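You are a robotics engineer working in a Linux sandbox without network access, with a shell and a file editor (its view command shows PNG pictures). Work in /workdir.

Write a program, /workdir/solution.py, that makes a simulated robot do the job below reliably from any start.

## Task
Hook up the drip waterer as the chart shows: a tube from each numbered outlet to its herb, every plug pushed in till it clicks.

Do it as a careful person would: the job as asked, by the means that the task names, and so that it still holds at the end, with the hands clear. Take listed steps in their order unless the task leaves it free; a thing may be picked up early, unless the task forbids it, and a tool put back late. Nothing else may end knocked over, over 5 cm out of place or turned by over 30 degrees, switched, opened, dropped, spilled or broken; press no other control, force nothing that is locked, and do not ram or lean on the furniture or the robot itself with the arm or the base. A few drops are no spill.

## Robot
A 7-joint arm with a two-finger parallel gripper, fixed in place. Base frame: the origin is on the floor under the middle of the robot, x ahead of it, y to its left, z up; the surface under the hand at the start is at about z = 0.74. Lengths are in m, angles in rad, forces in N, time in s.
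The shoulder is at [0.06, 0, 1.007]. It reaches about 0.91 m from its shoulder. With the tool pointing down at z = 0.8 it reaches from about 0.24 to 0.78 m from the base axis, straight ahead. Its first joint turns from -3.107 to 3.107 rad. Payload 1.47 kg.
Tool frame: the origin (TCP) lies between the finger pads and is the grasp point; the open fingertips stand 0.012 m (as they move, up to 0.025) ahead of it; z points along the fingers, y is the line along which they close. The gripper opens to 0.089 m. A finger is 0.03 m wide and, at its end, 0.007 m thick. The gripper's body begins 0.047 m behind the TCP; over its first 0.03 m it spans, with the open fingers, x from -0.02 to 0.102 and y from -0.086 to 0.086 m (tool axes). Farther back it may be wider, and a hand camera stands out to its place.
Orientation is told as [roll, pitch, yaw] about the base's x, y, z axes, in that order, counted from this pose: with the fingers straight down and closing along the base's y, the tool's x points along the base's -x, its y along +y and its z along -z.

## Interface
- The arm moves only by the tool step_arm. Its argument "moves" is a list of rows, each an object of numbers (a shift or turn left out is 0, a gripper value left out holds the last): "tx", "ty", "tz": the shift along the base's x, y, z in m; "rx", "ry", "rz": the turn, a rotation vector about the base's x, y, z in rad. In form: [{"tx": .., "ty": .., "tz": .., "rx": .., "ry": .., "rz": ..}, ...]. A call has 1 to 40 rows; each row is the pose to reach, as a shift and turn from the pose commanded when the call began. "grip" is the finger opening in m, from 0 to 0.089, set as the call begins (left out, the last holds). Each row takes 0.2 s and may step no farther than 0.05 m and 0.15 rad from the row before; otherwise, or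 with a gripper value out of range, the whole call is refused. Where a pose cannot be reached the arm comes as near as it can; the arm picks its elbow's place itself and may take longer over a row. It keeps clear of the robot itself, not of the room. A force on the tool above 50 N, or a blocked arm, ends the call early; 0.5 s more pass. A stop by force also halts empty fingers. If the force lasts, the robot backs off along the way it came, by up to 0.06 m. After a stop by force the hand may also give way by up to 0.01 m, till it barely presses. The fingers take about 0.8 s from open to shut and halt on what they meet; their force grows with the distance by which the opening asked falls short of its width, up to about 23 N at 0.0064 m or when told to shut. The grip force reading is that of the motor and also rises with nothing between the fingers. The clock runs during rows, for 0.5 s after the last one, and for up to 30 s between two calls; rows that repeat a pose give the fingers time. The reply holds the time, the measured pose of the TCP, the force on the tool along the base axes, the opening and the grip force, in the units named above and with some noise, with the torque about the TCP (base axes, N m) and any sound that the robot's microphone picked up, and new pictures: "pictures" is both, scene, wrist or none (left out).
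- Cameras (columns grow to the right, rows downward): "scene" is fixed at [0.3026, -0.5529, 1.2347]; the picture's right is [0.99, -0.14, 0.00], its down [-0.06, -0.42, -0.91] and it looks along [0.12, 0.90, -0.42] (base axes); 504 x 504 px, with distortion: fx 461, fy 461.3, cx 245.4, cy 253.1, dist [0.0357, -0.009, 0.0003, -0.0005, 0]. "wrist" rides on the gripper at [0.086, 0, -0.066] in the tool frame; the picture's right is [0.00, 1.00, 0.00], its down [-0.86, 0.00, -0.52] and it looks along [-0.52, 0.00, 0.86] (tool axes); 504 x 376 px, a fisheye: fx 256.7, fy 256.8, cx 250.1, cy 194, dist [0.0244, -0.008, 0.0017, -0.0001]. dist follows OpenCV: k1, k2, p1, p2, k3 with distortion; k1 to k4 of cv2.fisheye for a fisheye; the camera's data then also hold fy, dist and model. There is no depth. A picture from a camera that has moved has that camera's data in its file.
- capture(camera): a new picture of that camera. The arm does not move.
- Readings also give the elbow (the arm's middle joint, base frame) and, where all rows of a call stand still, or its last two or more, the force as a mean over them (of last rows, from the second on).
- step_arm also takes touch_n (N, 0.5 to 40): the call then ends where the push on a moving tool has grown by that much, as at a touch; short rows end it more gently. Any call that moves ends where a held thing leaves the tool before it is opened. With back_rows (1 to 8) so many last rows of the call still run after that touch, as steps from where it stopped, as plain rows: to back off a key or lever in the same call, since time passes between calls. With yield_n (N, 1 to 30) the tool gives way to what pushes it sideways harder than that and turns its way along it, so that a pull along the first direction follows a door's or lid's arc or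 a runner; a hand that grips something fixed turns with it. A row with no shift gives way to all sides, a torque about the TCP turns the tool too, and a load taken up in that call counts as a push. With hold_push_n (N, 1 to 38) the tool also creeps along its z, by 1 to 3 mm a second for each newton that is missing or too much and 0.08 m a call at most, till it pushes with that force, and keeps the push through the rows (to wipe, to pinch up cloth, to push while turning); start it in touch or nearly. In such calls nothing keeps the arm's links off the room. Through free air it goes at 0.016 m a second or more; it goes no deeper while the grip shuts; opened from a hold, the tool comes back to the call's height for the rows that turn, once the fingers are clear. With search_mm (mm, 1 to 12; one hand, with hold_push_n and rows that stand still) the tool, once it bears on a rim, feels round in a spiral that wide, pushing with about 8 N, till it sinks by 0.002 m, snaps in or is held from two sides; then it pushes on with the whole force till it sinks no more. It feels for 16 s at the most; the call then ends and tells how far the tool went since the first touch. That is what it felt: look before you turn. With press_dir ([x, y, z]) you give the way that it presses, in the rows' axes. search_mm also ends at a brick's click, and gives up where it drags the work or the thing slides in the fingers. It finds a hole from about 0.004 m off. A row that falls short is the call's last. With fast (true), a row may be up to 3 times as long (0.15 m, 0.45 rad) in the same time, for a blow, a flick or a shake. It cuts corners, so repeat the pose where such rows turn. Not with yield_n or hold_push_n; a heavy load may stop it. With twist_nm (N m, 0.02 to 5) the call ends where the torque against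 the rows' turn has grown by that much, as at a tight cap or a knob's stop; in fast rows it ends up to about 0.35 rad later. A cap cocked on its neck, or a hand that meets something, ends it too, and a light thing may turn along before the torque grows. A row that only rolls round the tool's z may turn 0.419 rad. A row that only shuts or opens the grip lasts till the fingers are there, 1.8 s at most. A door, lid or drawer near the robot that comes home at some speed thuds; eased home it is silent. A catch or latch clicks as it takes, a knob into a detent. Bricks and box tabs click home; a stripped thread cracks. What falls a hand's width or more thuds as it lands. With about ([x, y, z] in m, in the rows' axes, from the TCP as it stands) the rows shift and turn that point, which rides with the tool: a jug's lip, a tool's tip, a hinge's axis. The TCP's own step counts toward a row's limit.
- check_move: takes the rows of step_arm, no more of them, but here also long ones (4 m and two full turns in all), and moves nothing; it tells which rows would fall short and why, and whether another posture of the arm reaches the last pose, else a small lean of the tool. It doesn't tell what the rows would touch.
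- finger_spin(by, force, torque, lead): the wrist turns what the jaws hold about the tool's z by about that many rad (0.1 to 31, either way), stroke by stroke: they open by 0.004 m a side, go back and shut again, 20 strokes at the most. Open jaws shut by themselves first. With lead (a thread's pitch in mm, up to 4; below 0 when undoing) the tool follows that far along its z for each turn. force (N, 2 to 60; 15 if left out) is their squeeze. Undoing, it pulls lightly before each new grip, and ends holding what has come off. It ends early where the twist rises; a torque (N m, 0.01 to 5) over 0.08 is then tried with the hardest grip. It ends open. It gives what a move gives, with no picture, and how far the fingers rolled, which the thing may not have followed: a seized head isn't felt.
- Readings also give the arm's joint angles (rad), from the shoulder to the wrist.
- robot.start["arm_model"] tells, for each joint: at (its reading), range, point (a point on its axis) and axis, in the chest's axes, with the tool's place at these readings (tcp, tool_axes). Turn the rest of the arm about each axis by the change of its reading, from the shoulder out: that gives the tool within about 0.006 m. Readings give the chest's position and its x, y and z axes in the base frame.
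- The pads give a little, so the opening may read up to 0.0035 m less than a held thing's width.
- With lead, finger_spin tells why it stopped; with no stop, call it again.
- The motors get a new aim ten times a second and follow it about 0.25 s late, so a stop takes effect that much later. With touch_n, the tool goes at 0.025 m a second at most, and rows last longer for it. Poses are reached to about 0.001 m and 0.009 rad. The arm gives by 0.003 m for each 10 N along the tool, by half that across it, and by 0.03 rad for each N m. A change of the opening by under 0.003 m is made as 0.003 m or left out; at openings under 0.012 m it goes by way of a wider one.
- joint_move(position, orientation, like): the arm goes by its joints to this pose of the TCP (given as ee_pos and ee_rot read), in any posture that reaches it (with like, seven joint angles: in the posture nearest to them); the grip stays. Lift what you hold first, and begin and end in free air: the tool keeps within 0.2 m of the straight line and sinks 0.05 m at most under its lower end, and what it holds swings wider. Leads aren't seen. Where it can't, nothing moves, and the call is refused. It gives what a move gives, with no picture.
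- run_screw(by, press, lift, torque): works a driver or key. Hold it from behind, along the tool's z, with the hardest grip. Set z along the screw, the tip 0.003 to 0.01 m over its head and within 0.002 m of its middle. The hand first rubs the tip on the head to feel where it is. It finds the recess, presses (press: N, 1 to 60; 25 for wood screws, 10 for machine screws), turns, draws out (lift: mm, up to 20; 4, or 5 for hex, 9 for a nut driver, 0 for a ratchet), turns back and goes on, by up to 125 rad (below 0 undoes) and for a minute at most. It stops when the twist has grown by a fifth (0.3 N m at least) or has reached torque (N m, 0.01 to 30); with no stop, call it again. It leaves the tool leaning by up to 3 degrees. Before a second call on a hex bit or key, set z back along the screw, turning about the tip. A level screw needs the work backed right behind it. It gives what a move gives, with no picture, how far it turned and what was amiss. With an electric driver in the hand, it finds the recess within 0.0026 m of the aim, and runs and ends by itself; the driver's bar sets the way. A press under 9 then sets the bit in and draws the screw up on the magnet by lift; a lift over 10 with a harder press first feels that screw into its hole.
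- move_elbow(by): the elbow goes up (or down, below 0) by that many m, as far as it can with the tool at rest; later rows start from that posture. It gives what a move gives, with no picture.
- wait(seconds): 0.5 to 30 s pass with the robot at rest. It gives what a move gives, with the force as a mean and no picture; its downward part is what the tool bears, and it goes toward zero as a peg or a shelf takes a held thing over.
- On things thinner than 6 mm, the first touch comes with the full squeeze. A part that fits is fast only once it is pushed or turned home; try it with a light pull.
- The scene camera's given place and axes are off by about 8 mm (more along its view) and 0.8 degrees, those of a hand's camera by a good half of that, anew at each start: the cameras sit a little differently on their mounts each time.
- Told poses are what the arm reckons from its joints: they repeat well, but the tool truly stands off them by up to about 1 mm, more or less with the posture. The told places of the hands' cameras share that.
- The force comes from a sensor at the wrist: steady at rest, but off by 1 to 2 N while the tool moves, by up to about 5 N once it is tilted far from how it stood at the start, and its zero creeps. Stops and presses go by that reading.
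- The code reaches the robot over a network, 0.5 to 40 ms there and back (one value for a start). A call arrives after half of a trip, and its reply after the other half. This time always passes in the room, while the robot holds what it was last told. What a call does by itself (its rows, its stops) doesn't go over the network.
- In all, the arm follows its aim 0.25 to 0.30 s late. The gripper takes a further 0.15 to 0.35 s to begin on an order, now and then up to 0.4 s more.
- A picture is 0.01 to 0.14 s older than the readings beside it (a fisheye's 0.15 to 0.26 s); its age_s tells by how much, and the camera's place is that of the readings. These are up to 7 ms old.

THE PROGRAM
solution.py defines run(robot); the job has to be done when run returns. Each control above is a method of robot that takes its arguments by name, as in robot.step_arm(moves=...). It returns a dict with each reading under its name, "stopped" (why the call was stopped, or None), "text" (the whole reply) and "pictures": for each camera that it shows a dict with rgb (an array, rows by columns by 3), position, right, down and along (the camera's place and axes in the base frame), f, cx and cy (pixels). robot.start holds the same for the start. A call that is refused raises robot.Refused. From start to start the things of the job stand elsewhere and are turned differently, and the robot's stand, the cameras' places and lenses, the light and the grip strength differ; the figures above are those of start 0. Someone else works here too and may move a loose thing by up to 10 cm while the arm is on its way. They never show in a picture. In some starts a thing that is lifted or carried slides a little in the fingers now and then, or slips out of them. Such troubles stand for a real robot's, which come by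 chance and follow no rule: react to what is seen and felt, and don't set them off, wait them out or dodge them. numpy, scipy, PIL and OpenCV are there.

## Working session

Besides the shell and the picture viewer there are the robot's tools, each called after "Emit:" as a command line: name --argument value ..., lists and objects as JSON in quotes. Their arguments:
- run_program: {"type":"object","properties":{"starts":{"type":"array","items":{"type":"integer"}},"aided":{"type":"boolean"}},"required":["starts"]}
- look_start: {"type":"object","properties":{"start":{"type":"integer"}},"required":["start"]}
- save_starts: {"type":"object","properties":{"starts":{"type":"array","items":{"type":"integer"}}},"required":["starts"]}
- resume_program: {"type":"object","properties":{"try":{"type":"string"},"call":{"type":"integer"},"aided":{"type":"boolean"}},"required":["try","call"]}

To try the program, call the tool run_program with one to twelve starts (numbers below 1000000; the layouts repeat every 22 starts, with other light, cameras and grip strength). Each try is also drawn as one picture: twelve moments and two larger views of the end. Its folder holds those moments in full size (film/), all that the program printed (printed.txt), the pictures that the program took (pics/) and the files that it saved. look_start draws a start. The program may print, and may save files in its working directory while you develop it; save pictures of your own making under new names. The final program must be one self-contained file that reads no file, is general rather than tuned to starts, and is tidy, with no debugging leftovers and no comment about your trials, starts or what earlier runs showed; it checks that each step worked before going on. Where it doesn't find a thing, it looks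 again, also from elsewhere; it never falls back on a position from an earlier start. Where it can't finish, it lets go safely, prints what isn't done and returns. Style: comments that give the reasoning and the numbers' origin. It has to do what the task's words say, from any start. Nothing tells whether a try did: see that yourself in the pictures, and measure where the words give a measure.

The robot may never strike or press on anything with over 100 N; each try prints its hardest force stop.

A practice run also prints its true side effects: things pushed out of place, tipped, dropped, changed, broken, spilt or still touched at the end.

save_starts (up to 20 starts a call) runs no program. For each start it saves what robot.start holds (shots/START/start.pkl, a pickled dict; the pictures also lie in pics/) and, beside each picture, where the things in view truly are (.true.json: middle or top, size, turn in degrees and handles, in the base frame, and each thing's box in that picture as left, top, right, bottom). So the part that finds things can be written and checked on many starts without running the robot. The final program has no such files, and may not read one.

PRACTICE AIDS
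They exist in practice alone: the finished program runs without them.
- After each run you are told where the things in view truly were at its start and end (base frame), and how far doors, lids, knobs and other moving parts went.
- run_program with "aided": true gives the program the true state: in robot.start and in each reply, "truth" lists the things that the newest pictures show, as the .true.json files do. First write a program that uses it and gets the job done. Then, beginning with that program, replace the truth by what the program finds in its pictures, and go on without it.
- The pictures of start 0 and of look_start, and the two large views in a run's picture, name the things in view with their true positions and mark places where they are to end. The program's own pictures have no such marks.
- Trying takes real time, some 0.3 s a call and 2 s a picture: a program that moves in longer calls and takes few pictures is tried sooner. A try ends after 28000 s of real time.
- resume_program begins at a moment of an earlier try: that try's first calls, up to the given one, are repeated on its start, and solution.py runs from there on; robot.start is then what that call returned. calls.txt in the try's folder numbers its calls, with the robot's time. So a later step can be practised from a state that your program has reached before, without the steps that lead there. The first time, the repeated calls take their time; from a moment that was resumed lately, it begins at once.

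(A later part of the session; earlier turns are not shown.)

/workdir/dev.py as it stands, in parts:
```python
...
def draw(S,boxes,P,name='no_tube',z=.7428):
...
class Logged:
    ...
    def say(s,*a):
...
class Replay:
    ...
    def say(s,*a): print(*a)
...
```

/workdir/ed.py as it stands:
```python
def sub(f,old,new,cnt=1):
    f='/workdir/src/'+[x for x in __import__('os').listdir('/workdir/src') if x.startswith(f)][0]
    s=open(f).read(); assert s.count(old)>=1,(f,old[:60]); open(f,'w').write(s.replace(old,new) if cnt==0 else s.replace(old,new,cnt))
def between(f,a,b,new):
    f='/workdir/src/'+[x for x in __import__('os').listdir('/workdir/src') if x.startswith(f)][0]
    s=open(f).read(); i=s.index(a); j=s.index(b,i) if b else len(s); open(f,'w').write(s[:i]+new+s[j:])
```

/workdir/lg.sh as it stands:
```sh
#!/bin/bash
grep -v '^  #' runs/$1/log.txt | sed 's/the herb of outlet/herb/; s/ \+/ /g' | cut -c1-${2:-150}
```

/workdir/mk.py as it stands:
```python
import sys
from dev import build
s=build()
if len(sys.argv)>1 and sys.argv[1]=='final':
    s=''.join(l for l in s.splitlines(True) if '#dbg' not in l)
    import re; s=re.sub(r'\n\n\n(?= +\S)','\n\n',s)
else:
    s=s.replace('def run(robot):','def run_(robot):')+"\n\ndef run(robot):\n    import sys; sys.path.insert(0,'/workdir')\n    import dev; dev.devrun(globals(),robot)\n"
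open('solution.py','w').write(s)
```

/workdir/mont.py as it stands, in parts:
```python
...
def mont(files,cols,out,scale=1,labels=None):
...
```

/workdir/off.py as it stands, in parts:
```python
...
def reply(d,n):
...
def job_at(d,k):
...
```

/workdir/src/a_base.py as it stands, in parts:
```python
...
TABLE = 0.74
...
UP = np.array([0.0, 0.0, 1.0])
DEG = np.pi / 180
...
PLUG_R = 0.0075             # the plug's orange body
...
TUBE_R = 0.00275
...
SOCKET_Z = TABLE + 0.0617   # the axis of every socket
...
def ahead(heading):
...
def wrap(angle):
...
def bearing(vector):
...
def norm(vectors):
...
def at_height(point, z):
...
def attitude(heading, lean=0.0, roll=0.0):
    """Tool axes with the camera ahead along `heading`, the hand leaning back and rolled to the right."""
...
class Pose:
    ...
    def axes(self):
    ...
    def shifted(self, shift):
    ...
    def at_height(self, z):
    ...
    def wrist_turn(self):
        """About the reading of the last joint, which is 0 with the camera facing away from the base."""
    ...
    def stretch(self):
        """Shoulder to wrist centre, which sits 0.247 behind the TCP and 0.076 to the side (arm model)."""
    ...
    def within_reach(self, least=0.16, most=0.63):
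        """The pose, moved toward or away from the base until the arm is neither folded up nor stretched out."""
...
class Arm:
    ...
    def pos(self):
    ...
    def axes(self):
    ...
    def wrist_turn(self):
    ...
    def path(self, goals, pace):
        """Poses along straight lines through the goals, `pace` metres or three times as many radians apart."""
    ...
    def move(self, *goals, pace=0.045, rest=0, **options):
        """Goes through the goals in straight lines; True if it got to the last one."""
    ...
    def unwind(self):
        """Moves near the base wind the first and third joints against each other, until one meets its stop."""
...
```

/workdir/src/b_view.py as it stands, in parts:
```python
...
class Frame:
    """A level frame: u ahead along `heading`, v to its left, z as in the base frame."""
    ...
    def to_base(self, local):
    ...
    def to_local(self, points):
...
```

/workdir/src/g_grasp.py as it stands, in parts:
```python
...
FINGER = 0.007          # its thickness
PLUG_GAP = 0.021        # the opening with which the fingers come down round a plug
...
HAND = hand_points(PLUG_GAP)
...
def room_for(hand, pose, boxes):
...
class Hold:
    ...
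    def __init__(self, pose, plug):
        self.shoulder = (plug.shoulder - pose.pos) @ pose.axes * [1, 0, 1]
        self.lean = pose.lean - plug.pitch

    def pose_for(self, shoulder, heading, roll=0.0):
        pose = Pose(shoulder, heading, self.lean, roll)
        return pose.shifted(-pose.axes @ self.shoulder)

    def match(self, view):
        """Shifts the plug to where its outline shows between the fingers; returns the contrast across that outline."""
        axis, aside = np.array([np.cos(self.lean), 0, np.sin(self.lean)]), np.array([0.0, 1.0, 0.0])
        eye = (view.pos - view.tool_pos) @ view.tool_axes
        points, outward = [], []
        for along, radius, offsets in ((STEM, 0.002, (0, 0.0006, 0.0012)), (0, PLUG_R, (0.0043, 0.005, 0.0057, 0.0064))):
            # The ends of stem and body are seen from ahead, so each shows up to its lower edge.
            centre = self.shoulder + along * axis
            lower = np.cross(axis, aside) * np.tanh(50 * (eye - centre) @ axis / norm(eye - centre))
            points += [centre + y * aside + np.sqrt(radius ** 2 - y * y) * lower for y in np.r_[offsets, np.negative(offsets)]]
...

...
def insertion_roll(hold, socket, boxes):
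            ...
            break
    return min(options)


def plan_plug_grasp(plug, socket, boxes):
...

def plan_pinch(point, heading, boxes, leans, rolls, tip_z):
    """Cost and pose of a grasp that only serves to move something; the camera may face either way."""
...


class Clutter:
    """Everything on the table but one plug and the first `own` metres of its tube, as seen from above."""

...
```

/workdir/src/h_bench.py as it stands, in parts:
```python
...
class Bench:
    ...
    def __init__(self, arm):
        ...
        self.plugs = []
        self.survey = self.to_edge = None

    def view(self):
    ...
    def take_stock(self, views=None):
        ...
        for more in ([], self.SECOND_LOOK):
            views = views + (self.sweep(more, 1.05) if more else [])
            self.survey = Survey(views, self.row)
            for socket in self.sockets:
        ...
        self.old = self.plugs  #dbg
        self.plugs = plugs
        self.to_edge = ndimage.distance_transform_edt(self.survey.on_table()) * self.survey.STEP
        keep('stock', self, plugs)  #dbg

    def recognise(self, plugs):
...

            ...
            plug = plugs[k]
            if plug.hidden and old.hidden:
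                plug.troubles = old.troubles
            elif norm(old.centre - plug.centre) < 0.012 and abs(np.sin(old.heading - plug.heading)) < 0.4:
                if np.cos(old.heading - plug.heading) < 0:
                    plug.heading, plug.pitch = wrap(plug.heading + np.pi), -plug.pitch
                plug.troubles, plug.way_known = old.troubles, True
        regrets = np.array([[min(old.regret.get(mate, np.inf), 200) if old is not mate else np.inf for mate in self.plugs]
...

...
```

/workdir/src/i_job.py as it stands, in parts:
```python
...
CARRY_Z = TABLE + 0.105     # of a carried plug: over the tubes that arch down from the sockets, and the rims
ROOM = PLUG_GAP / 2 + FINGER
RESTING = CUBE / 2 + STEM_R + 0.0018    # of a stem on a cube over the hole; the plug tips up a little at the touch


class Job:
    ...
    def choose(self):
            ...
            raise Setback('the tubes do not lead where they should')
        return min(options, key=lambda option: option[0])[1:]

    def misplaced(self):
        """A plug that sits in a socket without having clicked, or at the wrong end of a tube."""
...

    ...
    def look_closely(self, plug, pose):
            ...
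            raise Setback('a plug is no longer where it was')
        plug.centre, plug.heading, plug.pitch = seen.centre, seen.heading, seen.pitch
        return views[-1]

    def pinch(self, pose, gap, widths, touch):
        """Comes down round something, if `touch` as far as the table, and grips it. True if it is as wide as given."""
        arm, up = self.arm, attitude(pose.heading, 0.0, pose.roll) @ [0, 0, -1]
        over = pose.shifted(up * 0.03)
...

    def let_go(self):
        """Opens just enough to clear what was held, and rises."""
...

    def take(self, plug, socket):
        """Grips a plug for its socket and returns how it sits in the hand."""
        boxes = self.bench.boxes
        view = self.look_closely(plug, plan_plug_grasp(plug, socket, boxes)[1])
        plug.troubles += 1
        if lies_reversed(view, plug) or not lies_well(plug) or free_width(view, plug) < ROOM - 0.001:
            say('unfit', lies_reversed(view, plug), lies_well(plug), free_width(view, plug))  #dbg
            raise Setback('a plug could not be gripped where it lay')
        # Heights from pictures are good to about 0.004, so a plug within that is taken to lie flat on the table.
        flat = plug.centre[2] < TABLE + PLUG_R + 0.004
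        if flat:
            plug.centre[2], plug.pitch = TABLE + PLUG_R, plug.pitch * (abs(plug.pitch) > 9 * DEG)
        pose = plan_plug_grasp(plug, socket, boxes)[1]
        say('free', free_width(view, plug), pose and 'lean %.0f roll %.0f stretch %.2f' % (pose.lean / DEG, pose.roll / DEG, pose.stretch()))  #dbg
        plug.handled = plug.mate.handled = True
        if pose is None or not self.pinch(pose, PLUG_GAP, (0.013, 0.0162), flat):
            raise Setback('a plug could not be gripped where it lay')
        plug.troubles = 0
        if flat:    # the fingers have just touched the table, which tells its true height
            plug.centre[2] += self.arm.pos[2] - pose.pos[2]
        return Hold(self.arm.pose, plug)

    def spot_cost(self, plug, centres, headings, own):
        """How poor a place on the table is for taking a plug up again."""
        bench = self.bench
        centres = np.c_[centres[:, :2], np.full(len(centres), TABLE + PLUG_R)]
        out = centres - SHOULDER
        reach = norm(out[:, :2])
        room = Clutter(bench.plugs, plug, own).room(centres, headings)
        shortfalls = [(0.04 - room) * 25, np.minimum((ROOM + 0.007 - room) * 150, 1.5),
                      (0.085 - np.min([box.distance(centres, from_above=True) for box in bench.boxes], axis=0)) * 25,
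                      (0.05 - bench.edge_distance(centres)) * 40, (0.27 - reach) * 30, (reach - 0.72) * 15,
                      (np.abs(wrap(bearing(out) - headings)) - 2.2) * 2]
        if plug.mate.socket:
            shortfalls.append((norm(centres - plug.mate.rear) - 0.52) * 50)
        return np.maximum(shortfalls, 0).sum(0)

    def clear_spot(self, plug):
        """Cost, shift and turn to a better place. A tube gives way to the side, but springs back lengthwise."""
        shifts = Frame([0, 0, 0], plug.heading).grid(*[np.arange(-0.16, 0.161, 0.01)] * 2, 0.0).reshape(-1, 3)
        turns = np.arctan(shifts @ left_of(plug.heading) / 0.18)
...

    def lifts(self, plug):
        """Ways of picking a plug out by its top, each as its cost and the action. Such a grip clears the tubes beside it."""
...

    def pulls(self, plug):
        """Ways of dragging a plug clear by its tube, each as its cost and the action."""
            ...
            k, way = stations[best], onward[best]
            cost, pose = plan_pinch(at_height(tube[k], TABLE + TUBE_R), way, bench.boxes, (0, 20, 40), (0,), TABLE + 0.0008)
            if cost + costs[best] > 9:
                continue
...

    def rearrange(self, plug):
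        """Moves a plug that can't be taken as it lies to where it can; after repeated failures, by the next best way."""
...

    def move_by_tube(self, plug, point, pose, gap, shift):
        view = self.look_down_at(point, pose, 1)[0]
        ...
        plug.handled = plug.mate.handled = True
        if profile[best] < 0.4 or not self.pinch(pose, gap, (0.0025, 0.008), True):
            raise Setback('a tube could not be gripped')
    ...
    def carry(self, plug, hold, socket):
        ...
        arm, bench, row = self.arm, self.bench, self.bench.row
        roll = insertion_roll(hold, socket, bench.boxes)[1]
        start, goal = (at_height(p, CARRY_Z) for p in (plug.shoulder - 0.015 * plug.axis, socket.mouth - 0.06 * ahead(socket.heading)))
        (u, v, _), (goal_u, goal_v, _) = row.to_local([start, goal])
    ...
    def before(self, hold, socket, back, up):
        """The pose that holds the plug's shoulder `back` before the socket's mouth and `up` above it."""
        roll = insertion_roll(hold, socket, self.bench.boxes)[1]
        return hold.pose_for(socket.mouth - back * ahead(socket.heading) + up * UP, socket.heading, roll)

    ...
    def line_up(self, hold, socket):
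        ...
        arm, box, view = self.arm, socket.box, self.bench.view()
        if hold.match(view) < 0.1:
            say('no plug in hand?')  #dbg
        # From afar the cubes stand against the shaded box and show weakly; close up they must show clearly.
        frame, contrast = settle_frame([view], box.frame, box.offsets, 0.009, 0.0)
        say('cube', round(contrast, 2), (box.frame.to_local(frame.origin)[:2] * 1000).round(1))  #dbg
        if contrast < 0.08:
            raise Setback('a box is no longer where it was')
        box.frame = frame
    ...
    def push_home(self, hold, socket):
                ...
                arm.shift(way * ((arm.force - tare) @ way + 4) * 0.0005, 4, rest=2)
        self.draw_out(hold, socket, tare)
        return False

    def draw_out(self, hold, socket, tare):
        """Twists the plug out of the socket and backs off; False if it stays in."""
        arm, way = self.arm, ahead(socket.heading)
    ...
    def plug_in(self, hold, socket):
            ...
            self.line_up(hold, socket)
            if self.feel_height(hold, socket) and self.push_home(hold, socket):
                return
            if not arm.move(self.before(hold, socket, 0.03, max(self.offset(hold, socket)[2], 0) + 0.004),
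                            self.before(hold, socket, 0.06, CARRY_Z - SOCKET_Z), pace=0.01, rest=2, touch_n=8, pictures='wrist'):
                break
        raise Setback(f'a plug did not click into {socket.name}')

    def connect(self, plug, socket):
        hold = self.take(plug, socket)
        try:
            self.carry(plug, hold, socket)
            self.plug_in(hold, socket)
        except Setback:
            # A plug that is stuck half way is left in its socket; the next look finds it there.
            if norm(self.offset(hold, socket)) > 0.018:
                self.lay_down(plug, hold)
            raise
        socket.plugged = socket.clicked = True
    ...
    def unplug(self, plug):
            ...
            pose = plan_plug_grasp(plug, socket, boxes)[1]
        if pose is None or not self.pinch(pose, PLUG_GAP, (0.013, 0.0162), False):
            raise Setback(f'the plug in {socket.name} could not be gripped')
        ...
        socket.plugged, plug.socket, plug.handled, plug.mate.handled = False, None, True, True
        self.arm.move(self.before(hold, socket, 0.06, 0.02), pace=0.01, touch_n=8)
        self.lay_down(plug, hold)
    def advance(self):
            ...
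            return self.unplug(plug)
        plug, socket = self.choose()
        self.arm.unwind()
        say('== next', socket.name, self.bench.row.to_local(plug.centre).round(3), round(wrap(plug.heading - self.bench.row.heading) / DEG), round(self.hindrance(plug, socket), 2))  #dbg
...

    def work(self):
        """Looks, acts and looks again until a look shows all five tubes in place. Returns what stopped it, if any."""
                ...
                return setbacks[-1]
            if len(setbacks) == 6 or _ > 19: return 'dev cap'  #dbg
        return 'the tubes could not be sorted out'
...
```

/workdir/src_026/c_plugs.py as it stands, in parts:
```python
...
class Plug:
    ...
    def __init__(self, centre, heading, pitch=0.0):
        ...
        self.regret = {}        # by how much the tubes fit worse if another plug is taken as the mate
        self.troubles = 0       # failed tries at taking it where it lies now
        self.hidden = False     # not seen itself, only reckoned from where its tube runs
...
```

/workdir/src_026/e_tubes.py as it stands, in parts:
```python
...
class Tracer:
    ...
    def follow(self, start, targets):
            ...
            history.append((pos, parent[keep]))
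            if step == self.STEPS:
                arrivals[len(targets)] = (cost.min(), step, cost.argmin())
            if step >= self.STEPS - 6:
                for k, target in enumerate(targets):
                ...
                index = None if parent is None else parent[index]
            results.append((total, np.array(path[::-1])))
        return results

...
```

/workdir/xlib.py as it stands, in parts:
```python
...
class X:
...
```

View /workdir/v/a.png

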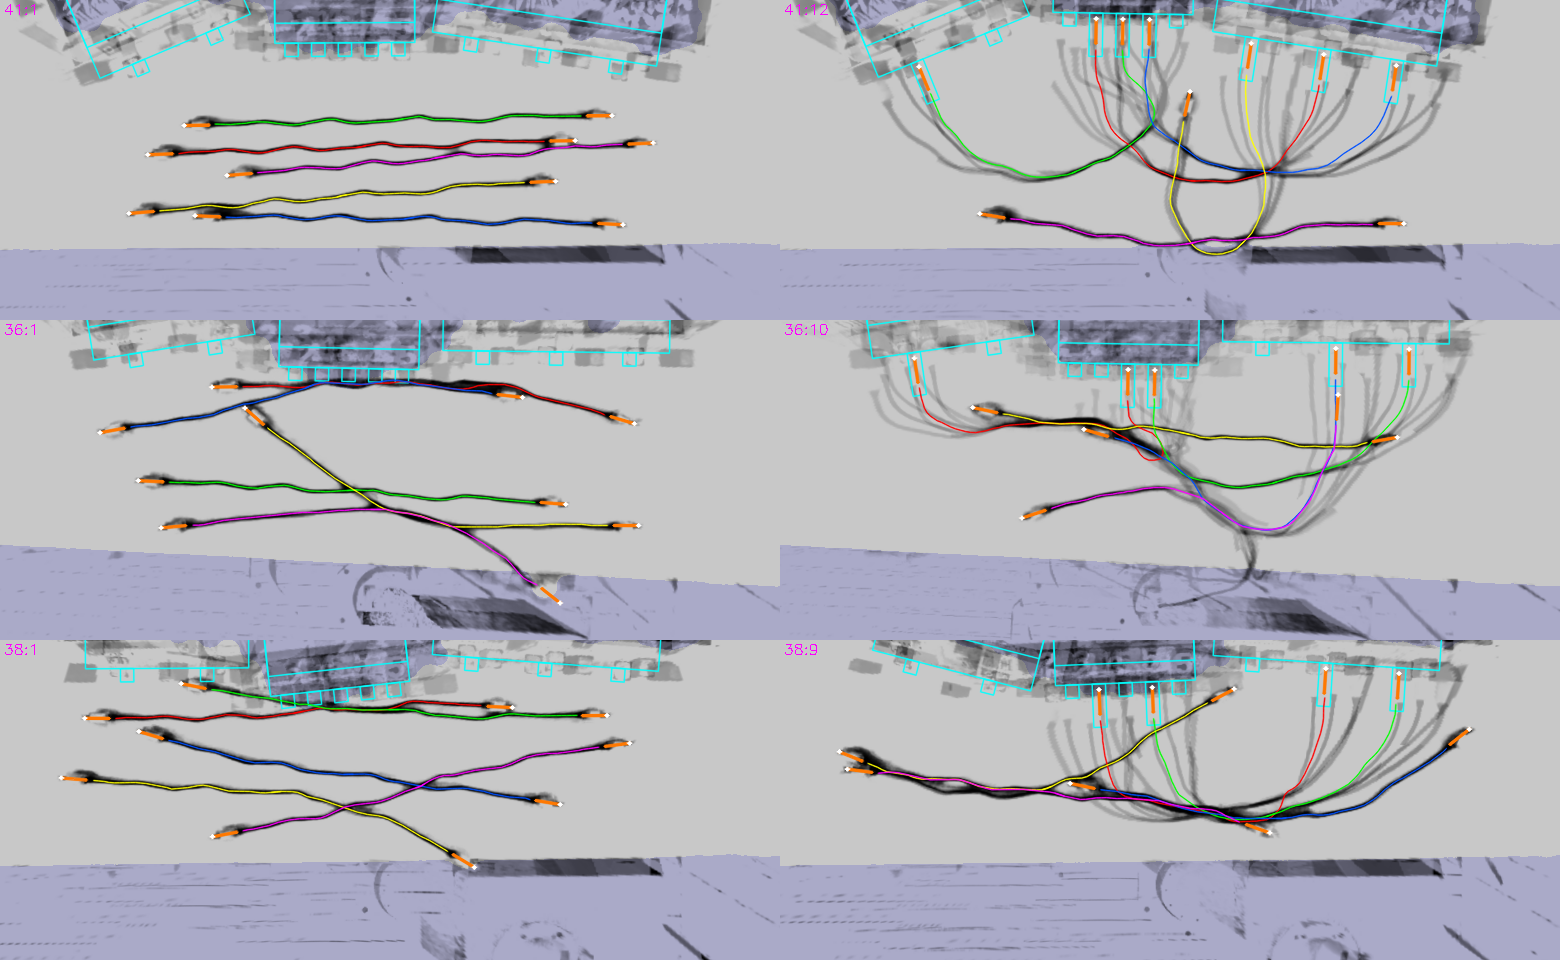

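```bash
cd /workdir && cat runs/029_start{36,38,41,42}/log.txt | grep '^in hand' | awk '{printf "%s/%s ", $3,$4}'; echo; cat runs/029_start{36,38,41,42}/log.txt | grep '^cube\|^== next\|^SETB' | sed 's/== next/\n/; s/the herb of outlet/H/' | cut -c1-32 | tr -s ' ' | awk 'BEGIN{ORS=" "} NF==0{print "\n"} NF{print}' | cut -c1-210 | head -50
```

```text
0.32/2.4 0.62/-0.3 0.69/0.3 0.16/2.1 0.55/1.8 0.57/-6.9 0.65/-0.0 0.56/1.2 0.56/-0.0 0.16/1.8 0.19/-7.2 0.43/-0.6 0.47/-3.3 0.44/-2.1 0.79/-0.0 0.68/-0.0 0.74/0.3 0.76/-3.0 0.75/-5.7 0.65/-0.0 0.6/0.3 0.66/0.3 0.64/-6.6 0.57/0.3 0.23/-5.4 0.57/3.9 0.45/-0.0 0.44/4.2 0.38/0.6 0.39/-1.2 0.39/-1.8 0.7/0.6 0.67/0.6 0.67/3.6 0.66/3.6 0.7/0.9 0.69/-2.4 0.69/-1.8 0.62/1.2 0.64/-1.5 0.54/-0.3 0.51/1.2 0.57/-1.5 0.39/-4.8 0.59/1.5 0.6/-0.3 0.48/-0.9 0.49/-4.8 0.5/-3.0 

  H 4 [-0.185 -0.305 0.747] -94  cube 0.26 [ 1.3 -1.8] cube 0.52 [-0.8 1.1] 
  outlet 4 [-0.168 0.068 0.746] cube 0.2 [ 1. -1.3] cube 0.33 [-0.7 0.3] 
  H 3 [-0.077 0.345 0.747] 99 0 cube 0.21 [ 2.2 -0.3] cube 0.49 [-1.8 -0.1] 
  outlet 3 [-0.027 -0.205 0.746] 
  outlet 3 [-0.072 -0.198 0.746] cube 0.25 [0.2 0. ] cube 0.46 [-0.1 0. ] 
  H 2 [-0.043 -0.379 0.747] -98  cube 0.22 [ 2. -0.7] cube 0.48 [-1.3 -0. ] cube 0.21 [ 1.5 -0.5] cube 0.44 [-1.5 0.1] cube 0.26 [8. 0.2] cube 0.42 [-1.7 -0.3] SETBACK a plug did not click int 
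  H 2 [-0.252 -0.435 0.746] -67  cube 0.23 [ 1.5 -0.5] cube 0.47 [-1.2 -0.4] 
  outlet 2 [-0.08 0.041 0.747] 
  outlet 2 [-0.081 0.04 0.747] SETBACK a plug could not be pick 
  outlet 2 [-0.081 0.04 0.747] SETBACK a plug could not be pick 
  outlet 2 [-0.082 0.041 0.747] SETBACK a plug could not be pick 
  outlet 2 [-0.081 0.041 0.747] 
  outlet 2 [-0.082 0.042 0.747] SETBACK a plug could not be pick 
  outlet 2 [-0.082 0.042 0.747] SETBACK a plug could not be pick 
  H 4 [-0.154 -0.297 0.746] -99  cube 0.24 [ 1. -1.8] cube 0.5 [-0.6 1.8] cube 0.25 [-1.2 -2.2] cube 0.45 [0.1 1.7] cube 0.22 [ 0. -1.5] cube 0.33 [1.1 1. ] SETBACK a plug did not click int 
  H 4 [ 0.004 -0.404 0.793] -11  SETBACK a tube caught on the way 
  H 4 [ 0.004 -0.403 0.794] -12  cube 0.25 [ 1.2 -2.5] cube 0.53 [-0. 2.1] cube 0.22 [ 1.5 -2.2] cube 0.43 [0.4 1.8] cube 0.27 [-1. 0.7] cube 0.41 [-0.1 0. ] SETBACK a plug did not click int 
  H 4 [-0.069 -0.401 0.747] -82  cube 0.23 [-0. -2.3] cube 0.51 [0.1 2.4] 
  outlet 4 [-0.184 0.106 0.746] cube 0.18 [-0.5 -0. ] cube 0.33 [0.7 0.7] 
  H 3 [-0.029 0.368 0.747] 89 0 cube 0.26 [0.5 1. ] cube 0.53 [-0.4 0.3] cube 0.25 [-1.2 0.8] cube 0.54 [ 0.1 -0.6] cube 0.11 [ 8.7 -5.8] SETBACK something is in the way  
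  H 2 [-0.026 -0.36 0.748] -88  cube 0.19 [-0.3 -0. ] cube 0.46 [0.1 0. ] 
  outlet 2 [-0.099 0.213 0.747] cube 0.19 [-0.2 2. ] cube 0.47 [ 0.3 -1.1] 
  H 3 [-0.087 0.408 0.747] 68 1 
  H 3 [-0.107 0.395 0.747] 85 1 
  H 3 [-0.075 0.142 0.747] 104  
  H 3 [-0.068 0.178 0.747] 59 0 cube 0.38 [2.5 1.3] cube 0.57 [-1.7 -0.1] cube 0.38 [ 1. -1.8] SETBACK something is in the way  
  H 3 [-0.103 0.168 0.747] 102  cube 0.4 [1.3 1.5] cube 0.59 [-0.3 -0.6] cube 0.41 [2. 2.2] SETBACK something is in the way  
  H 4 [-0.126 -0.437 0.747] -88  cube 0.29 [ 0.2 -2. ] cube 0.46 [-0.1 1.8] 
  outlet 4 [-0.171 0.108 0.746] cube 0.28 [-0.5 -0.7] cube 0.49 [1. 1.2] 
  H 2 [-0.122 -0.32 0.746] -89  cube 0.22 [0.3 0. ] cube 0.48 [-0.4 -0. ] 
  outlet 2 [-0.138 0.223 0.746] cube 0.24 [-0. 1.] cube 0.48 [ 0.1 -0.4] cube 0.21 [ 4.5 -1. ] cube 0.48 [ 0.4 -0.4] cube 0.2 [6.2 0.2] cube 0.49 [ 0.7 -0.1] SETBACK a plug did not click int 
  outlet 2 [-0.194 0.118 0.746] SETBACK a plug could not be grip 
  outlet 2 [-0.194 0.119 0.746] 
  outlet 2 [-0.16 0.098 0.745] cube 0.23 [0.2 0.2] cube 0.47 [0.8 0. ] 
  H 3 [-0.099 0.219 0.746] 91 0 cube 0.29 [0.8 0.5] cube 0.5 [ 0.4 -0.8] 
  outlet 3 [-0.11 -0.225 0.746] cube 0.24 [ 0.5 -0. ] cube 0.47 [-0.1 0.4] 
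  H 5 [-0.205 -0.292 0.746] -82  cube 0.29 [-0. 0.5] cube 0.51 [ 0.1 -0.6] 
  outlet 5 [-0.231 0.305 0.746] cube 0.28 [ 0.3 -1. ] cube 0.43 [-0.1 1.4] cube 0.21 [7.5 0.2] cube 0.43 [-0. 1.8] cube 0.25 [ 2.2 -0.3] cube 0.37 [0.7 0.8] SETBACK a plug did not click int 
  outlet 5 [-0.071 -0.091 0.746] cube 0.21 [ 2.3 -1. ] cube 0.36 [-2.2 2.2] cube 0.16 [ 6.8 -1. ] cube 0.35 [0.7 1.5] cube 0.14 [ 9.5 -1.7] cube 0.27 [4.3 2.2] SETBACK a plug did not click int 
  outlet 5 [-0.064 -0.092 0.751] SETBACK a plug could not be grip 
  outlet 5 [-0.065 -0.092 0.75 ] 
  outlet 5 [-0.032 -0.094 0.747] cube 0.14 [ 4.5 -1.3] cube 0.17 [-3.1 1. ] SETBACK a box is no longer where 
  H 3 [-0.087 0.326 0.746] 85 0 cube 0.16 [0. 1.] cube 0.31 [ 1.4 -0.6] cube 0.15 [3. 1.3] SETBACK something is in the way  
  H 4 [-0.07 -0.434 0.746] -84  cube 0.23 [ 1. -0.8] cube 0.48 [-0.8 0.6] 
  outlet 4 [-0.141 0.102 0.746] cube 0.22 [-0. -1.5] cube 0.44 [0.1 1.1] 
  H 3 [-0.154 0.365 0.747] 87 0 cube 0.14 [0.5 0.8] cube 0.32 [0.8 0.1] cube 0.14 [5.5 2.8] cube 0.35 [ 0.8 -0.1] cube 0.16 [5.7 2.5] cube 0.34 [ 1.2 -0.8] SETBACK a plug did not click int 
  H 3 [-0.164 0.248 0.747] 78 0 SETBACK a plug could not be grip 
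  H 3 [-0.239 0.227 0.747] 97 0 SETBACK a plug could not be grip 
  H 2 [-0.19 -0.34 0.747] -103 SETBACK a plug could not be pick 
```

```bash
cd /workdir && cp -r src src_036 && cat > p1.py <<'EOF'
from ed import *
# ---- hold: fixed roll, slip
sub('g',"""        self.lean = pose.lean - plug.pitch

""","""        self.lean = pose.lean - plug.pitch
        self.axis = np.array([np.cos(self.lean), 0, np.sin(self.lean)])
        self.gripped_at = self.shoulder
        self.roll = pose.roll       # of the hand about the plug's axis, at the socket

    @property
    def slip(self):
        \"\"\"How far the plug stands out farther than it was meant to.\"\"\"
        return (self.shoulder - self.gripped_at) @ self.axis

    def sits_well(self):
        \"\"\"Farther back, the pads would meet the cube before the plug is home; farther out, they hold too little of it.\"\"\"
        return -0.0035 < self.slip < 0.007

""")
sub('g',"axis, aside = np.array([np.cos(self.lean), 0, np.sin(self.lean)]), np.array([0.0, 1.0, 0.0])","axis, aside = self.axis, np.array([0.0, 1.0, 0.0])")
sub('g',"""            break
    return min(options)
""","""            break
    return min(options, key=lambda option: option[0])
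""")
between('g',"def plan_pinch(","class Clutter",'''def top_pose(plug, along, heading, lean, roll):
    """The pads end 0.0018 under the plug's axis, `along` ahead of its middle, and so just over a tube on the table."""
    point = plug.centre + along * ahead(plug.heading) + ahead(heading) * 0.012 * (lean > 0)     # leaning, their rear corner grips
    return pinch_pose(point, heading, lean, roll, plug.centre[2] - 0.0018 - (PLUG_GAP / 2 + FINGER) * abs(np.sin(roll)))


def easiest(poses, boxes):
    """Cost and pose of the best of some grasps that only serve to move something."""
    return min(((awkwardness(p, boxes) + p.lean + 2 * abs(p.roll) + 0.05 * abs(p.wrist_turn()), p) for p in poses),
               key=lambda option: option[0])


''')
# ---- troubles by place
sub('h',"""        self.survey = self.to_edge = None
""","""        self.tried = []         # where plugs lay when the hand went for them
        self.survey = self.to_edge = None
""")
sub('h',"""            views = views + (self.sweep(more, 1.05) if more else [])
            self.survey = Survey""","""            views, self.survey = views + (self.sweep(more, 1.05) if more else []), None
            self.survey = Survey""")
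sub('h',"""        self.plugs = plugs
        self.to_edge""","""        self.plugs = plugs
        for plug in plugs:
            plug.troubles = sum(norm(place - plug.centre) < (0.08 if plug.hidden else 0.015) for place in self.tried)
        self.to_edge""")
sub('h',"""            if plug.hidden and old.hidden:
                plug.troubles = old.troubles
            elif norm(old.centre - plug.centre) < 0.012 and abs(np.sin(old.heading - plug.heading)) < 0.4:
""","""            if not old.hidden and norm(old.centre - plug.centre) < 0.012 and abs(np.sin(old.heading - plug.heading)) < 0.4:
""")
sub('h',"plug.troubles, plug.way_known = old.troubles, True","plug.way_known = True")
sub('c',"# failed tries at taking it where it lies now","# earlier tries at it that left it where it lies")
# ---- tracer: over the edge
sub('e',"""            if step == self.STEPS:
                arrivals[len(targets)] = (cost.min(), step, cost.argmin())
""","""            # A path that goes down over the table's edge needs no more proof: what hangs there shows poorly.
            total = np.where(pos[:, 2] < TABLE - 0.03, cost * self.STEPS / step - 15, cost if step == self.STEPS else np.inf)
            if step <= self.STEPS and total.min() < arrivals.get(len(targets), (np.inf,))[0]:
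                arrivals[len(targets)] = (total.min(), step, total.argmin())
""")
sub('e',"""            results.append((total, np.array(path[::-1])))
""","""            path.reverse()
            while k == len(targets) and len(path) <= self.STEPS:
                path.append(path[-1] + stride * (0.2 * ahead(bearing(path[-1] - path[-2])) - 0.98 * UP))
            results.append((total, np.array(path)))
""")
# ---- job
sub('i',"""    def misplaced(self):""","""    def overhanging(self):
        \"\"\"A plug that hangs over the table's edge and might draw its loose tube after it.\"\"\"
        for plug in self.bench.plugs:
            if plug.centre[2] < TABLE - 0.004 and not plug.mate.socket and plug.troubles < 3:
                return plug
        return None

    def misplaced(self):""")
between('i',"    def pinch(self","    def let_go",'''    def come_down(self, pose, gap, touch, slack=0.002):
        """Lowers the open fingers round something, if `touch` as far as the table. False if they land on something else."""
        arm, up = self.arm, attitude(pose.heading, 0.0, pose.roll) @ [0, 0, -1]
        over = pose.shifted(up * 0.03)
        if not (arm.move(over.at_height(max(arm.pos[2], over.pos[2])).within_reach(0.14, 0.65), rest=4, grip=gap)
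                and arm.move(over, pose.shifted(up * 0.012), pace=0.025, rest=1)):
            return False
        return self.touch_down(pose, touch, slack)

    def touch_down(self, pose, touch, slack=0.002):
        arm, up = self.arm, attitude(pose.heading, 0.0, pose.roll) @ [0, 0, -1]
        goal = pose.shifted(-up * 0.005 * touch)
        arm.move(goal, pace=0.0015, touch_n=3)
        if (arm.pos - pose.pos) @ up > 0.002:       # the force reading alone may have jumped
            arm.move(goal, pace=0.001, touch_n=3)
        say('touch', ((arm.pos - pose.pos) * 1000).round(1), bool(arm.reply['stopped']))  #dbg
        if (arm.pos - pose.pos) @ up > slack or norm(arm.pos - pose.pos) > 0.007:
            return False
        if touch:
            arm.shift(up * 0.0008)
        return True

    def grips(self, least, most):
        """Shuts the fingers; True if what they hold is as wide as given."""
        self.arm.shift([0, 0, 0], grip=0.0)
        say('grip', self.arm.opening)  #dbg
        return least < self.arm.opening < most

''')
between('i',"    def take(self","    def spot_cost",'''    def take(self, plug, socket):
        """Grips a plug for its socket, where it lies if it can, and returns how it sits in the hand."""
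        boxes = self.bench.boxes
        view = self.look_closely(plug, plan_plug_grasp(plug, socket, boxes)[1])
        # Heights from pictures are good to about 0.004, so a plug within that is taken to lie flat on the table.
        flat = abs(plug.centre[2] - TABLE - PLUG_R) < 0.004
        if flat:
            plug.centre[2], plug.pitch = TABLE + PLUG_R, plug.pitch * (abs(plug.pitch) > 9 * DEG)
        pose = plan_plug_grasp(plug, socket, boxes)[1]
        say('free', free_width(view, plug), lies_well(plug), pose and 'lean %.0f roll %.0f stretch %.2f' % (pose.lean / DEG, pose.roll / DEG, pose.stretch()))  #dbg
        if pose is None or not lies_well(plug) or free_width(view, plug) < ROOM - 0.001:
            return self.rearrange(plug, socket)
        plug.handled = plug.mate.handled = True
        if not self.come_down(pose, PLUG_GAP, flat):
            self.let_go()
            return self.rearrange(plug, socket)
        if not self.grips(*PLUG_WIDTH):
            raise Setback('a plug could not be gripped where it lay')
        if flat:    # the fingers have just touched the table, which tells its true height
            plug.centre[2] += self.arm.pos[2] - pose.pos[2]
        return Hold(self.arm.pose, plug)

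    def regrip(self, plug, socket):
        """Changes to the grasp for the socket. The fingers stay round the plug, so that its tube can't spring it away."""
        arm = self.arm
        for _ in range(3):
            pose = plan_plug_grasp(plug, socket, self.bench.boxes)[1]
            if pose is None:
                return None
            arm.shift([0, 0, 0], grip=PLUG_GAP)
            if not (arm.move(pose.shifted(UP * 0.004), pace=0.004, touch_n=5) and self.touch_down(pose, True)
                    and self.grips(*PLUG_WIDTH)):
                break
            low, plug.centre[2] = arm.pose, TABLE + PLUG_R + arm.pos[2] - pose.pos[2]
            hold = Hold(low, plug)
            # Lifted, the plug shows clear of its shadow.
            arm.move(low.shifted(UP * 0.02), pace=0.01, rest=2, pictures='wrist')
            if hold.match(self.bench.view()) < 0.1:
                break
            if -0.0025 < hold.slip < 0.0045:
                return hold
            plug.centre = at_height(plug.centre + hold.slip * ahead(plug.heading), TABLE + PLUG_R)
            arm.move(low.shifted(UP * 0.002), pace=0.004, touch_n=4)
        raise Setback('a plug could not be gripped anew')

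''')
sub('i',"""        plug.centre, plug.heading, plug.pitch = seen.centre, seen.heading, seen.pitch
        return views[-1]
""","""        plug.centre, plug.heading, plug.pitch = seen.centre, seen.heading, seen.pitch
        if not plug.socket and lies_reversed(views[-1], plug):
            plug.heading, plug.pitch = wrap(plug.heading + np.pi), -plug.pitch
            raise Setback('a plug lies the other way round')
        return views[-1]
""")
between('i',"    def lifts(self","    def pulls",'''    def lifts(self, plug, socket):
        """Ways of picking a plug out by its top, each as its cost and the action. Such a grip clears the tubes beside it."""
        bench = self.bench
        if plug.hidden or abs(plug.pitch) > 20 * DEG or min(norm(p.centre - plug.centre) for p in bench.plugs if p is not plug) < 0.024:
            return
        clutter = Clutter(bench.plugs, plug, 0.36)
        # With the fingers over only one end of the body, they also miss a tube that lies across its other end.
        stations = sorted((0.0, 0.018, -0.018), key=lambda along: clutter.overlaid(plug, along))
        # Only with the camera ahead can the hand go on to the grasp for the socket without letting go.
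        for turned in (False, True):
            cost, pose = easiest([top_pose(plug, 0.0, wrap(plug.heading + np.pi * turned), lean * DEG, roll * DEG)
                                  for lean in (0, 25) for roll in (0, 12, -12)], bench.boxes)
            cost += 1.5 * turned + clutter.overlaid(plug, stations[0]) + 0.5 * self.clear_spot(plug)[0]
            yield cost, functools.partial(self.move_by_top, plug, pose, stations, None if turned else socket)

''')
sub('i',"""            cost, pose = plan_pinch(at_height(tube[k], TABLE + TUBE_R), way, bench.boxes, (0, 20, 40), (0,), TABLE + 0.0008)
""","""            cost, pose = easiest([pinch_pose(at_height(tube[k], TABLE + TUBE_R), heading, lean * DEG, 0.0, TABLE + 0.0008)
                                  for heading in (way, wrap(way + np.pi)) for lean in (0, 20, 40)], bench.boxes)
""")
between('i',"    def rearrange(self","    def move_by_tube",'''    def rearrange(self, plug, socket):
        """Moves a plug that can't be taken as it lies to where it can; after repeated failures, by the next best way.

        Returns how it sits in the hand, if it could be kept there for the socket.
        """
        options = sorted((option for option in [*self.lifts(plug, socket), *self.pulls(plug)] if option[0] < 9), key=lambda o: o[0])
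        say('rearrange', plug.troubles, [(round(float(c), 2), 'top' + 'X' * (a.args[3] is None) if len(a.args) == 4 else int(np.argmin(norm(plug.tube - a.args[1])))) for c, a in options])  #dbg
        if not options:
            raise Setback('a plug lies where the hand can reach neither it nor its tube')
        return options[plug.troubles % len(options)][1]()

    def move_by_top(self, plug, plan, stations, socket):
        arm = self.arm
        self.look_closely(plug, plan)
        heading = wrap(plug.heading + np.pi * (np.cos(plan.heading - plug.heading) < 0))
        if abs(plug.centre[2] - TABLE - PLUG_R) < 0.002:
            plug.centre[2] = TABLE + PLUG_R
        plug.handled = plug.mate.handled = True
        poses = [top_pose(plug, along * (0.4 if plan.lean else 1), heading, plan.lean, plan.roll) for along in stations]
        poses = [pose for pose in poses if room_for(HAND, pose, self.bench.boxes) > 0.002]
        # Where the fingers land on two tubes at every station, the pads' friction still holds the plug by its upper flanks.
        for slack, pose in itertools.product((0.002, 0.0055), poses):
            if self.come_down(pose, PLUG_GAP, False, slack):
                break
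            arm.shift(UP * 0.02)
        else:
            raise Setback('a plug could not be picked out')
        if not self.grips(0.009, 0.022):
            raise Setback('a plug could not be picked out')
        held = Frame(plug.centre, plug.heading).to_local(arm.pos)
        _, shift, turn = self.clear_spot(plug)
        say('by top', self.bench.row.axes @ shift, round(turn / DEG))  #dbg
        spot = Frame(plug.centre + shift, plug.heading + turn)
        self.set_down(Pose(spot.to_base(held + UP * (TABLE + PLUG_R - plug.centre[2])), heading + turn, plan.lean, plan.roll), 0.025)
        if arm.opening < 0.009:
            raise Setback('a plug slipped out of the fingers')
        plug.heading, plug.pitch = wrap(plug.heading + arm.pose.heading - heading), 0.0
        plug.centre = at_height(Frame(arm.pos, plug.heading).to_base(-held), TABLE + PLUG_R)
        return self.regrip(plug, socket) if socket else None

''')
sub('i',"if profile[best] < 0.4 or not self.pinch(pose, gap, (0.0025, 0.008), True):","if profile[best] < 0.4 or not (self.come_down(pose, gap, True) and self.grips(0.0025, 0.008)):")
sub('i',"if pose is None or not self.pinch(pose, PLUG_GAP, (0.013, 0.0162), False):","if pose is None or not (self.come_down(pose, PLUG_GAP, False) and self.grips(*PLUG_WIDTH)):")
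sub('i',"ROOM = PLUG_GAP / 2 + FINGER\n","ROOM = PLUG_GAP / 2 + FINGER\nPLUG_WIDTH = (0.013, 0.0162)        # what the opening reads with a plug, and only a plug, between the pads\n")
sub('i',"        roll = insertion_roll(hold, socket, bench.boxes)[1]\n","        roll = hold.roll = insertion_roll(hold, socket, bench.boxes)[1]\n")
sub('i',"""        roll = insertion_roll(hold, socket, self.bench.boxes)[1]
        return hold.pose_for(socket.mouth - back * ahead(socket.heading) + up * UP, socket.heading, roll)""","""        return hold.pose_for(socket.mouth - back * ahead(socket.heading) + up * UP, socket.heading, hold.roll)""")
sub('i',"""        if hold.match(view) < 0.1:
            say('no plug in hand?')  #dbg
""","""        if hold.match(view) < 0.1 or not hold.sits_well():
            raise Setback('a plug slid in the fingers')
""")
sub('i',"        if contrast < 0.08:\n","        if contrast < 0.1:\n")
sub('i',"""        self.draw_out(hold, socket, tare)
        return False
""","""        self.draw_out(hold, socket, tare)
        if depth > -0.009:      # the box may have turned under the push, which only a look at the whole bench shows
            raise Setback(f'a plug did not click into {socket.name}')
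        return False
""")
sub('i',"""            if self.feel_height(hold, socket) and self.push_home(hold, socket):
                return
            if not arm.move(self.before(hold, socket, 0.03, max(self.offset(hold, socket)[2], 0) + 0.004),
                            self.before(hold, socket, 0.06, CARRY_Z - SOCKET_Z), pace=0.01, rest=2, touch_n=8, pictures='wrist'):
                break
        raise Setback(f'a plug did not click into {socket.name}')

    def connect(self, plug, socket):
        hold = self.take(plug, socket)
        try:""","""            if self.feel_height(hold, socket) and self.push_home(hold, socket):
                return
            if not self.back_off(hold, socket):
                break
        raise Setback(f'a plug did not find the hole of {socket.name}')

    def back_off(self, hold, socket):
        return self.arm.move(self.before(hold, socket, 0.03, max(self.offset(hold, socket)[2], 0) + 0.004),
                             self.before(hold, socket, 0.06, CARRY_Z - SOCKET_Z), pace=0.01, rest=2, touch_n=8, pictures='wrist')

    def connect(self, plug, hold, socket):
        try:""")
sub('i',"""            if norm(self.offset(hold, socket)) > 0.018:
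                self.lay_down(plug, hold)
""","""            gap = norm(self.offset(hold, socket))
            if gap > 0.018:
                if gap < 0.05:
                    self.back_off(hold, socket)
                self.lay_down(plug, hold)
""")
sub('i',"self.arm.move(self.before(hold, socket, 0.06, 0.02), pace=0.01, touch_n=8)","self.back_off(hold, socket)")
between('i',"        plug, socket = self.choose()\n","    def work(self",'''        plug = self.overhanging()
        plug, socket = (plug, None) if plug else self.choose()
        self.arm.unwind()
        self.bench.tried.append(plug.centre.copy())
        say('== next', socket and socket.name, self.bench.row.to_local(plug.centre).round(3), round(wrap(plug.heading - self.bench.row.heading) / DEG), socket and round(self.hindrance(plug, socket), 2))  #dbg
        hold = self.take(plug, socket) if socket and self.hindrance(plug, socket) < 1 else self.rearrange(plug, socket)
        if hold:
            self.connect(plug, hold, socket)

''')
sub('i',"if len(setbacks) == 6 or _ > 19: return","if len(setbacks) == 7 or _ > 21: return")
EOF
python p1.py && python mk.py && cat t17.py
```

```text
from off import *
import time
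for d,k in(('026_start22',1),('026_start22',3),('026_start22',4),('026_start22',9),('026_start24',1),('026_start24',5),('026_start24',7),('026_start26',8),('026_start26',10),('026_start41',5)):
    j=job_at(d,k); b=j.bench; t=time.time()
    p,s=j.choose(); h=j.hindrance(p,s); print(d,k,s.name,b.row.to_local(p.centre),h)
    for q in b.plugs:
        if not q.socket and j.hindrance(q,s)==1:
            o=sorted([*j.lifts(q),*j.pulls(q)],key=lambda o:o[0])
            print('   ',b.row.to_local(q.centre)[:2],[(round(float(c),1),a.args[2] if len(a.args)==3 else (int(np.argmin(norm(q.tube-a.args[1]))),(b.row.axes@a.args[4])[:2].round(2).tolist())) for c,a in o[:4]])
    print('    t',round(time.time()-t,1))
```

```bash
cd /workdir && python - <<'EOF'
from ed import *
sub('i',"return options[plug.troubles % len(options)][1]()","return options[max(plug.troubles - 1, 0) % len(options)][1]()")
EOF
cat > t19.py <<'EOF'
from off import *
import time,sys
outs=[];L=[]
for a in sys.argv[1:]:
    d,k=a.split(':'); k=int(k)
    j=job_at(d,k); b=j.bench; t=time.time(); was=b.plugs; frames=[x.frame for x in b.boxes]
    V=b.survey.views; b.plugs=b.old or []; b.sweep=lambda *a,**k:[]
    b.take_stock(V); t1=time.time()-t
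    print(d,k,'t %.1f'%t1,'box',[round(float(norm(x.frame.origin-f.origin))*1000,1) for x,f in zip(b.boxes,frames)],'plug',max(round(float(min(norm(p.centre-q.centre) for q in was))*1000,1) for p in b.plugs if not p.hidden),[(round(p.cost),round(min(999,sorted(p.regret.values())[1]))) for i,p in enumerate(b.plugs) if p.mate in b.plugs[i:]])
    f=f'v/t{len(outs)}.png'; cv2.imwrite(f,draw(b.survey,b.boxes,b.plugs)); outs.append(f); L.append(a)
    q=j.overhanging(); p,s=(q,None) if q else j.choose(); print('   next',s and s.name,b.row.to_local(p.centre),s and j.hindrance(p,s))
    o=sorted([*j.lifts(p,s),*j.pulls(p)],key=lambda o:o[0])
    print('   ',[(round(float(c),1),('top',round(a.args[1].lean/DEG),round(a.args[1].roll/DEG),a.args[3] is not None) if len(a.args)==4 else (int(np.argmin(norm(p.tube-a.args[1]))),(b.row.axes@a.args[4])[:2].round(2).tolist())) for c,a in o[:4]],'t %.1f'%(time.time()-t-t1))
mont(outs,2,'v/a.png',1,L)
EOF
python t19.py 029_start36:1 029_start36:3 029_start36:10 029_start38:9 029_start42:1 029_start42:7
```

```text
029_start36 1 t 8.6 box [0.0, 0.1, 0.1] plug 0.0 [(38, 146), (27, 67), (35, 115), (31, 151), (36, 67)]
   next None [-0.321 -0.303  0.728] None
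    [(1.5, ('top', 25, -12, False)), (3.0, ('top', 0, 12, False)), (3.3, (8, [0.22, 0.07])), (3.8, (10, [0.03, 0.16]))] t 0.6
029_start36 3 t 9.3 box [0.0, 0.3, 0.2] plug 0.3 [(42, 201), (34, 165), (31, 168), (50, 55), (54, 55)]
   next None [-0.331 -0.217  0.546] None
    [(3.9, (46, [0.22, 0.27])), (4.5, (52, [0.2, 0.27])), (6.9, (59, [0.12, 0.27]))] t 0.3
029_start36 10 t 8.8 box [0.2, 0.5, 0.1] plug 0.5 [(110, 139), (43, 215), (45, 56), (28, 77), (54, 56)]
   next None [-0.35  -0.201  0.558] None
    [(3.2, (26, [0.16, 0.27])), (5.6, (47, [0.13, 0.23])), (5.8, (52, [0.11, 0.21])), (6.4, (59, [-0.04, 0.28]))] t 0.4
029_start38 9 t 6.9 box [0.0, 0.1, 0.1] plug 0.3 [(110, 203), (48, 118), (26, 118), (28, 52), (22, 52)]
   next the herb of outlet 3 [-0.087  0.408  0.747] 1.0
    [(0.9, ('top', 25, 0, True)), (4.8, (52, [-0.12, -0.06])), (5.0, (4, [-0.12, 0.04])), (5.6, (51, [-0.12, -0.06]))] t 0.7
029_start42 1 t 10.3 box [0.2, 0.4, 0.3] plug 0.1 [(50, 9), (32, 39), (35, 27), (36, 9), (38, 52)]
   next herb 3 [-0.087  0.326  0.746] 0.0
    [(1.9, (52, [0.09, -0.07])), (2.0, (59, [0.11, -0.07])), (2.1, (44, [0.06, -0.06])), (2.1, (45, [0.06, -0.06]))] t 0.7
029_start42 7 t 8.0 box [0.0, 0.2, 0.0] plug 0.2 [(110, 222), (38, 70), (36, 181), (49, 222), (46, 70)]
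   next the herb of outlet 3 [-0.163  0.248  0.748] 0.0
    [(0.5, ('top', 25, 0, True)), (1.9, (10, [0.02, -0.04])), (2.0, (17, [0.02, -0.04])), (2.1, (24, [0.02, -0.04]))] t 0.6
```

View /workdir/v/a.png

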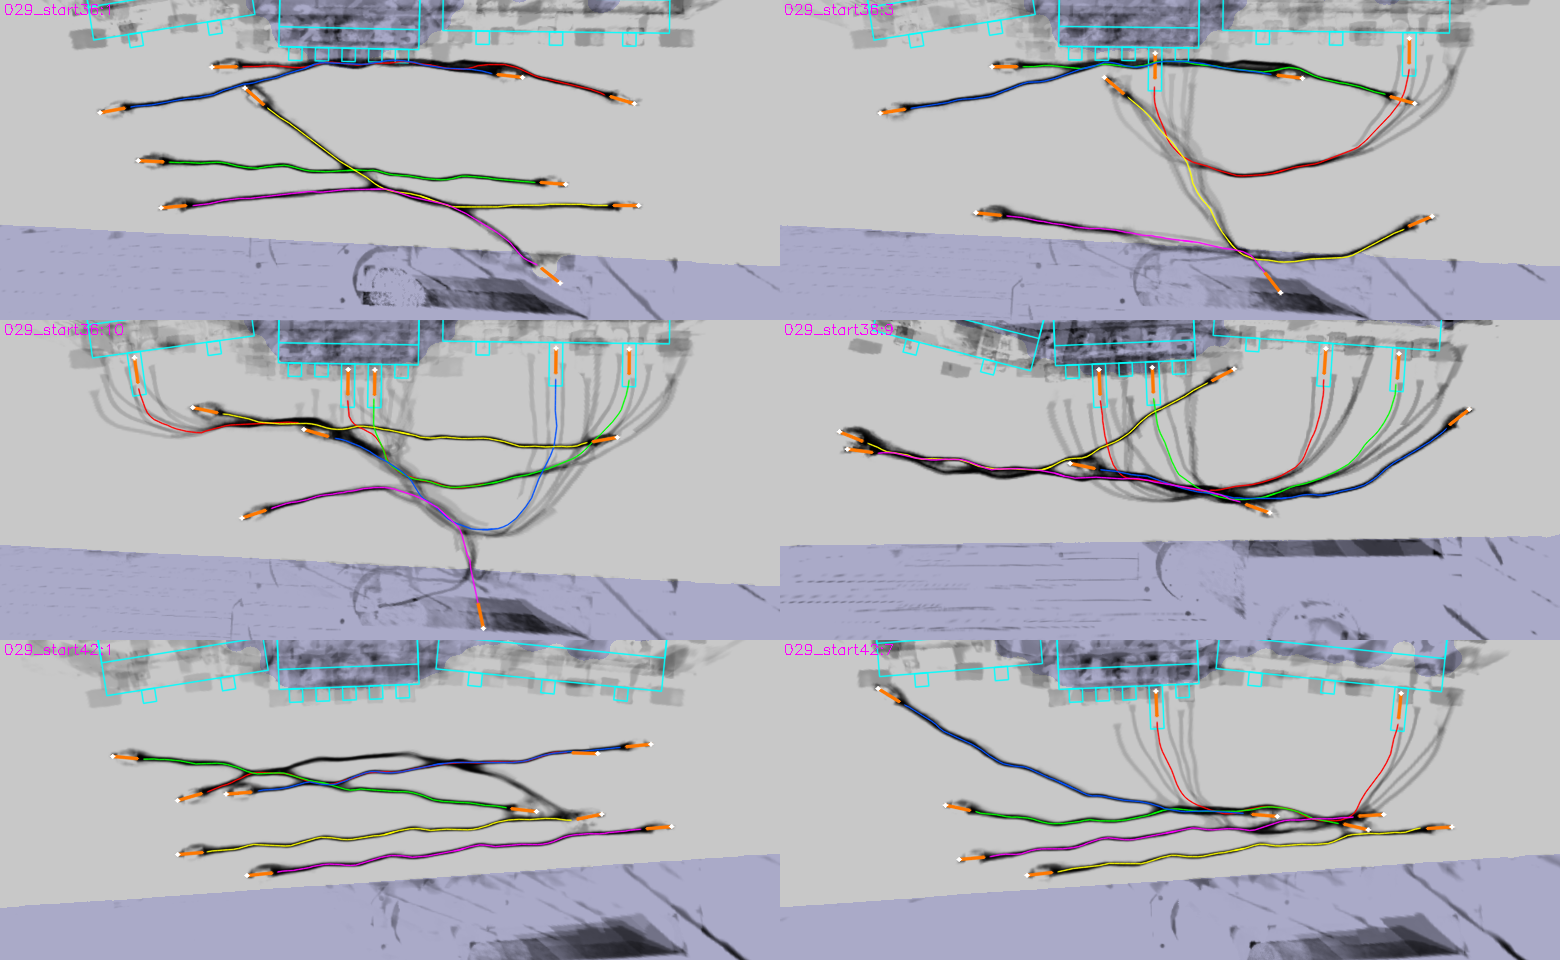

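```bash
cd /workdir && python mk.py && python -c "import ast;ast.parse(open('solution.py').read())" && free -m
```

```text
               total        used        free      shared  buff/cache   available
Mem:            3984         362        3374          13         471        3622
Swap:              0           0           0
```

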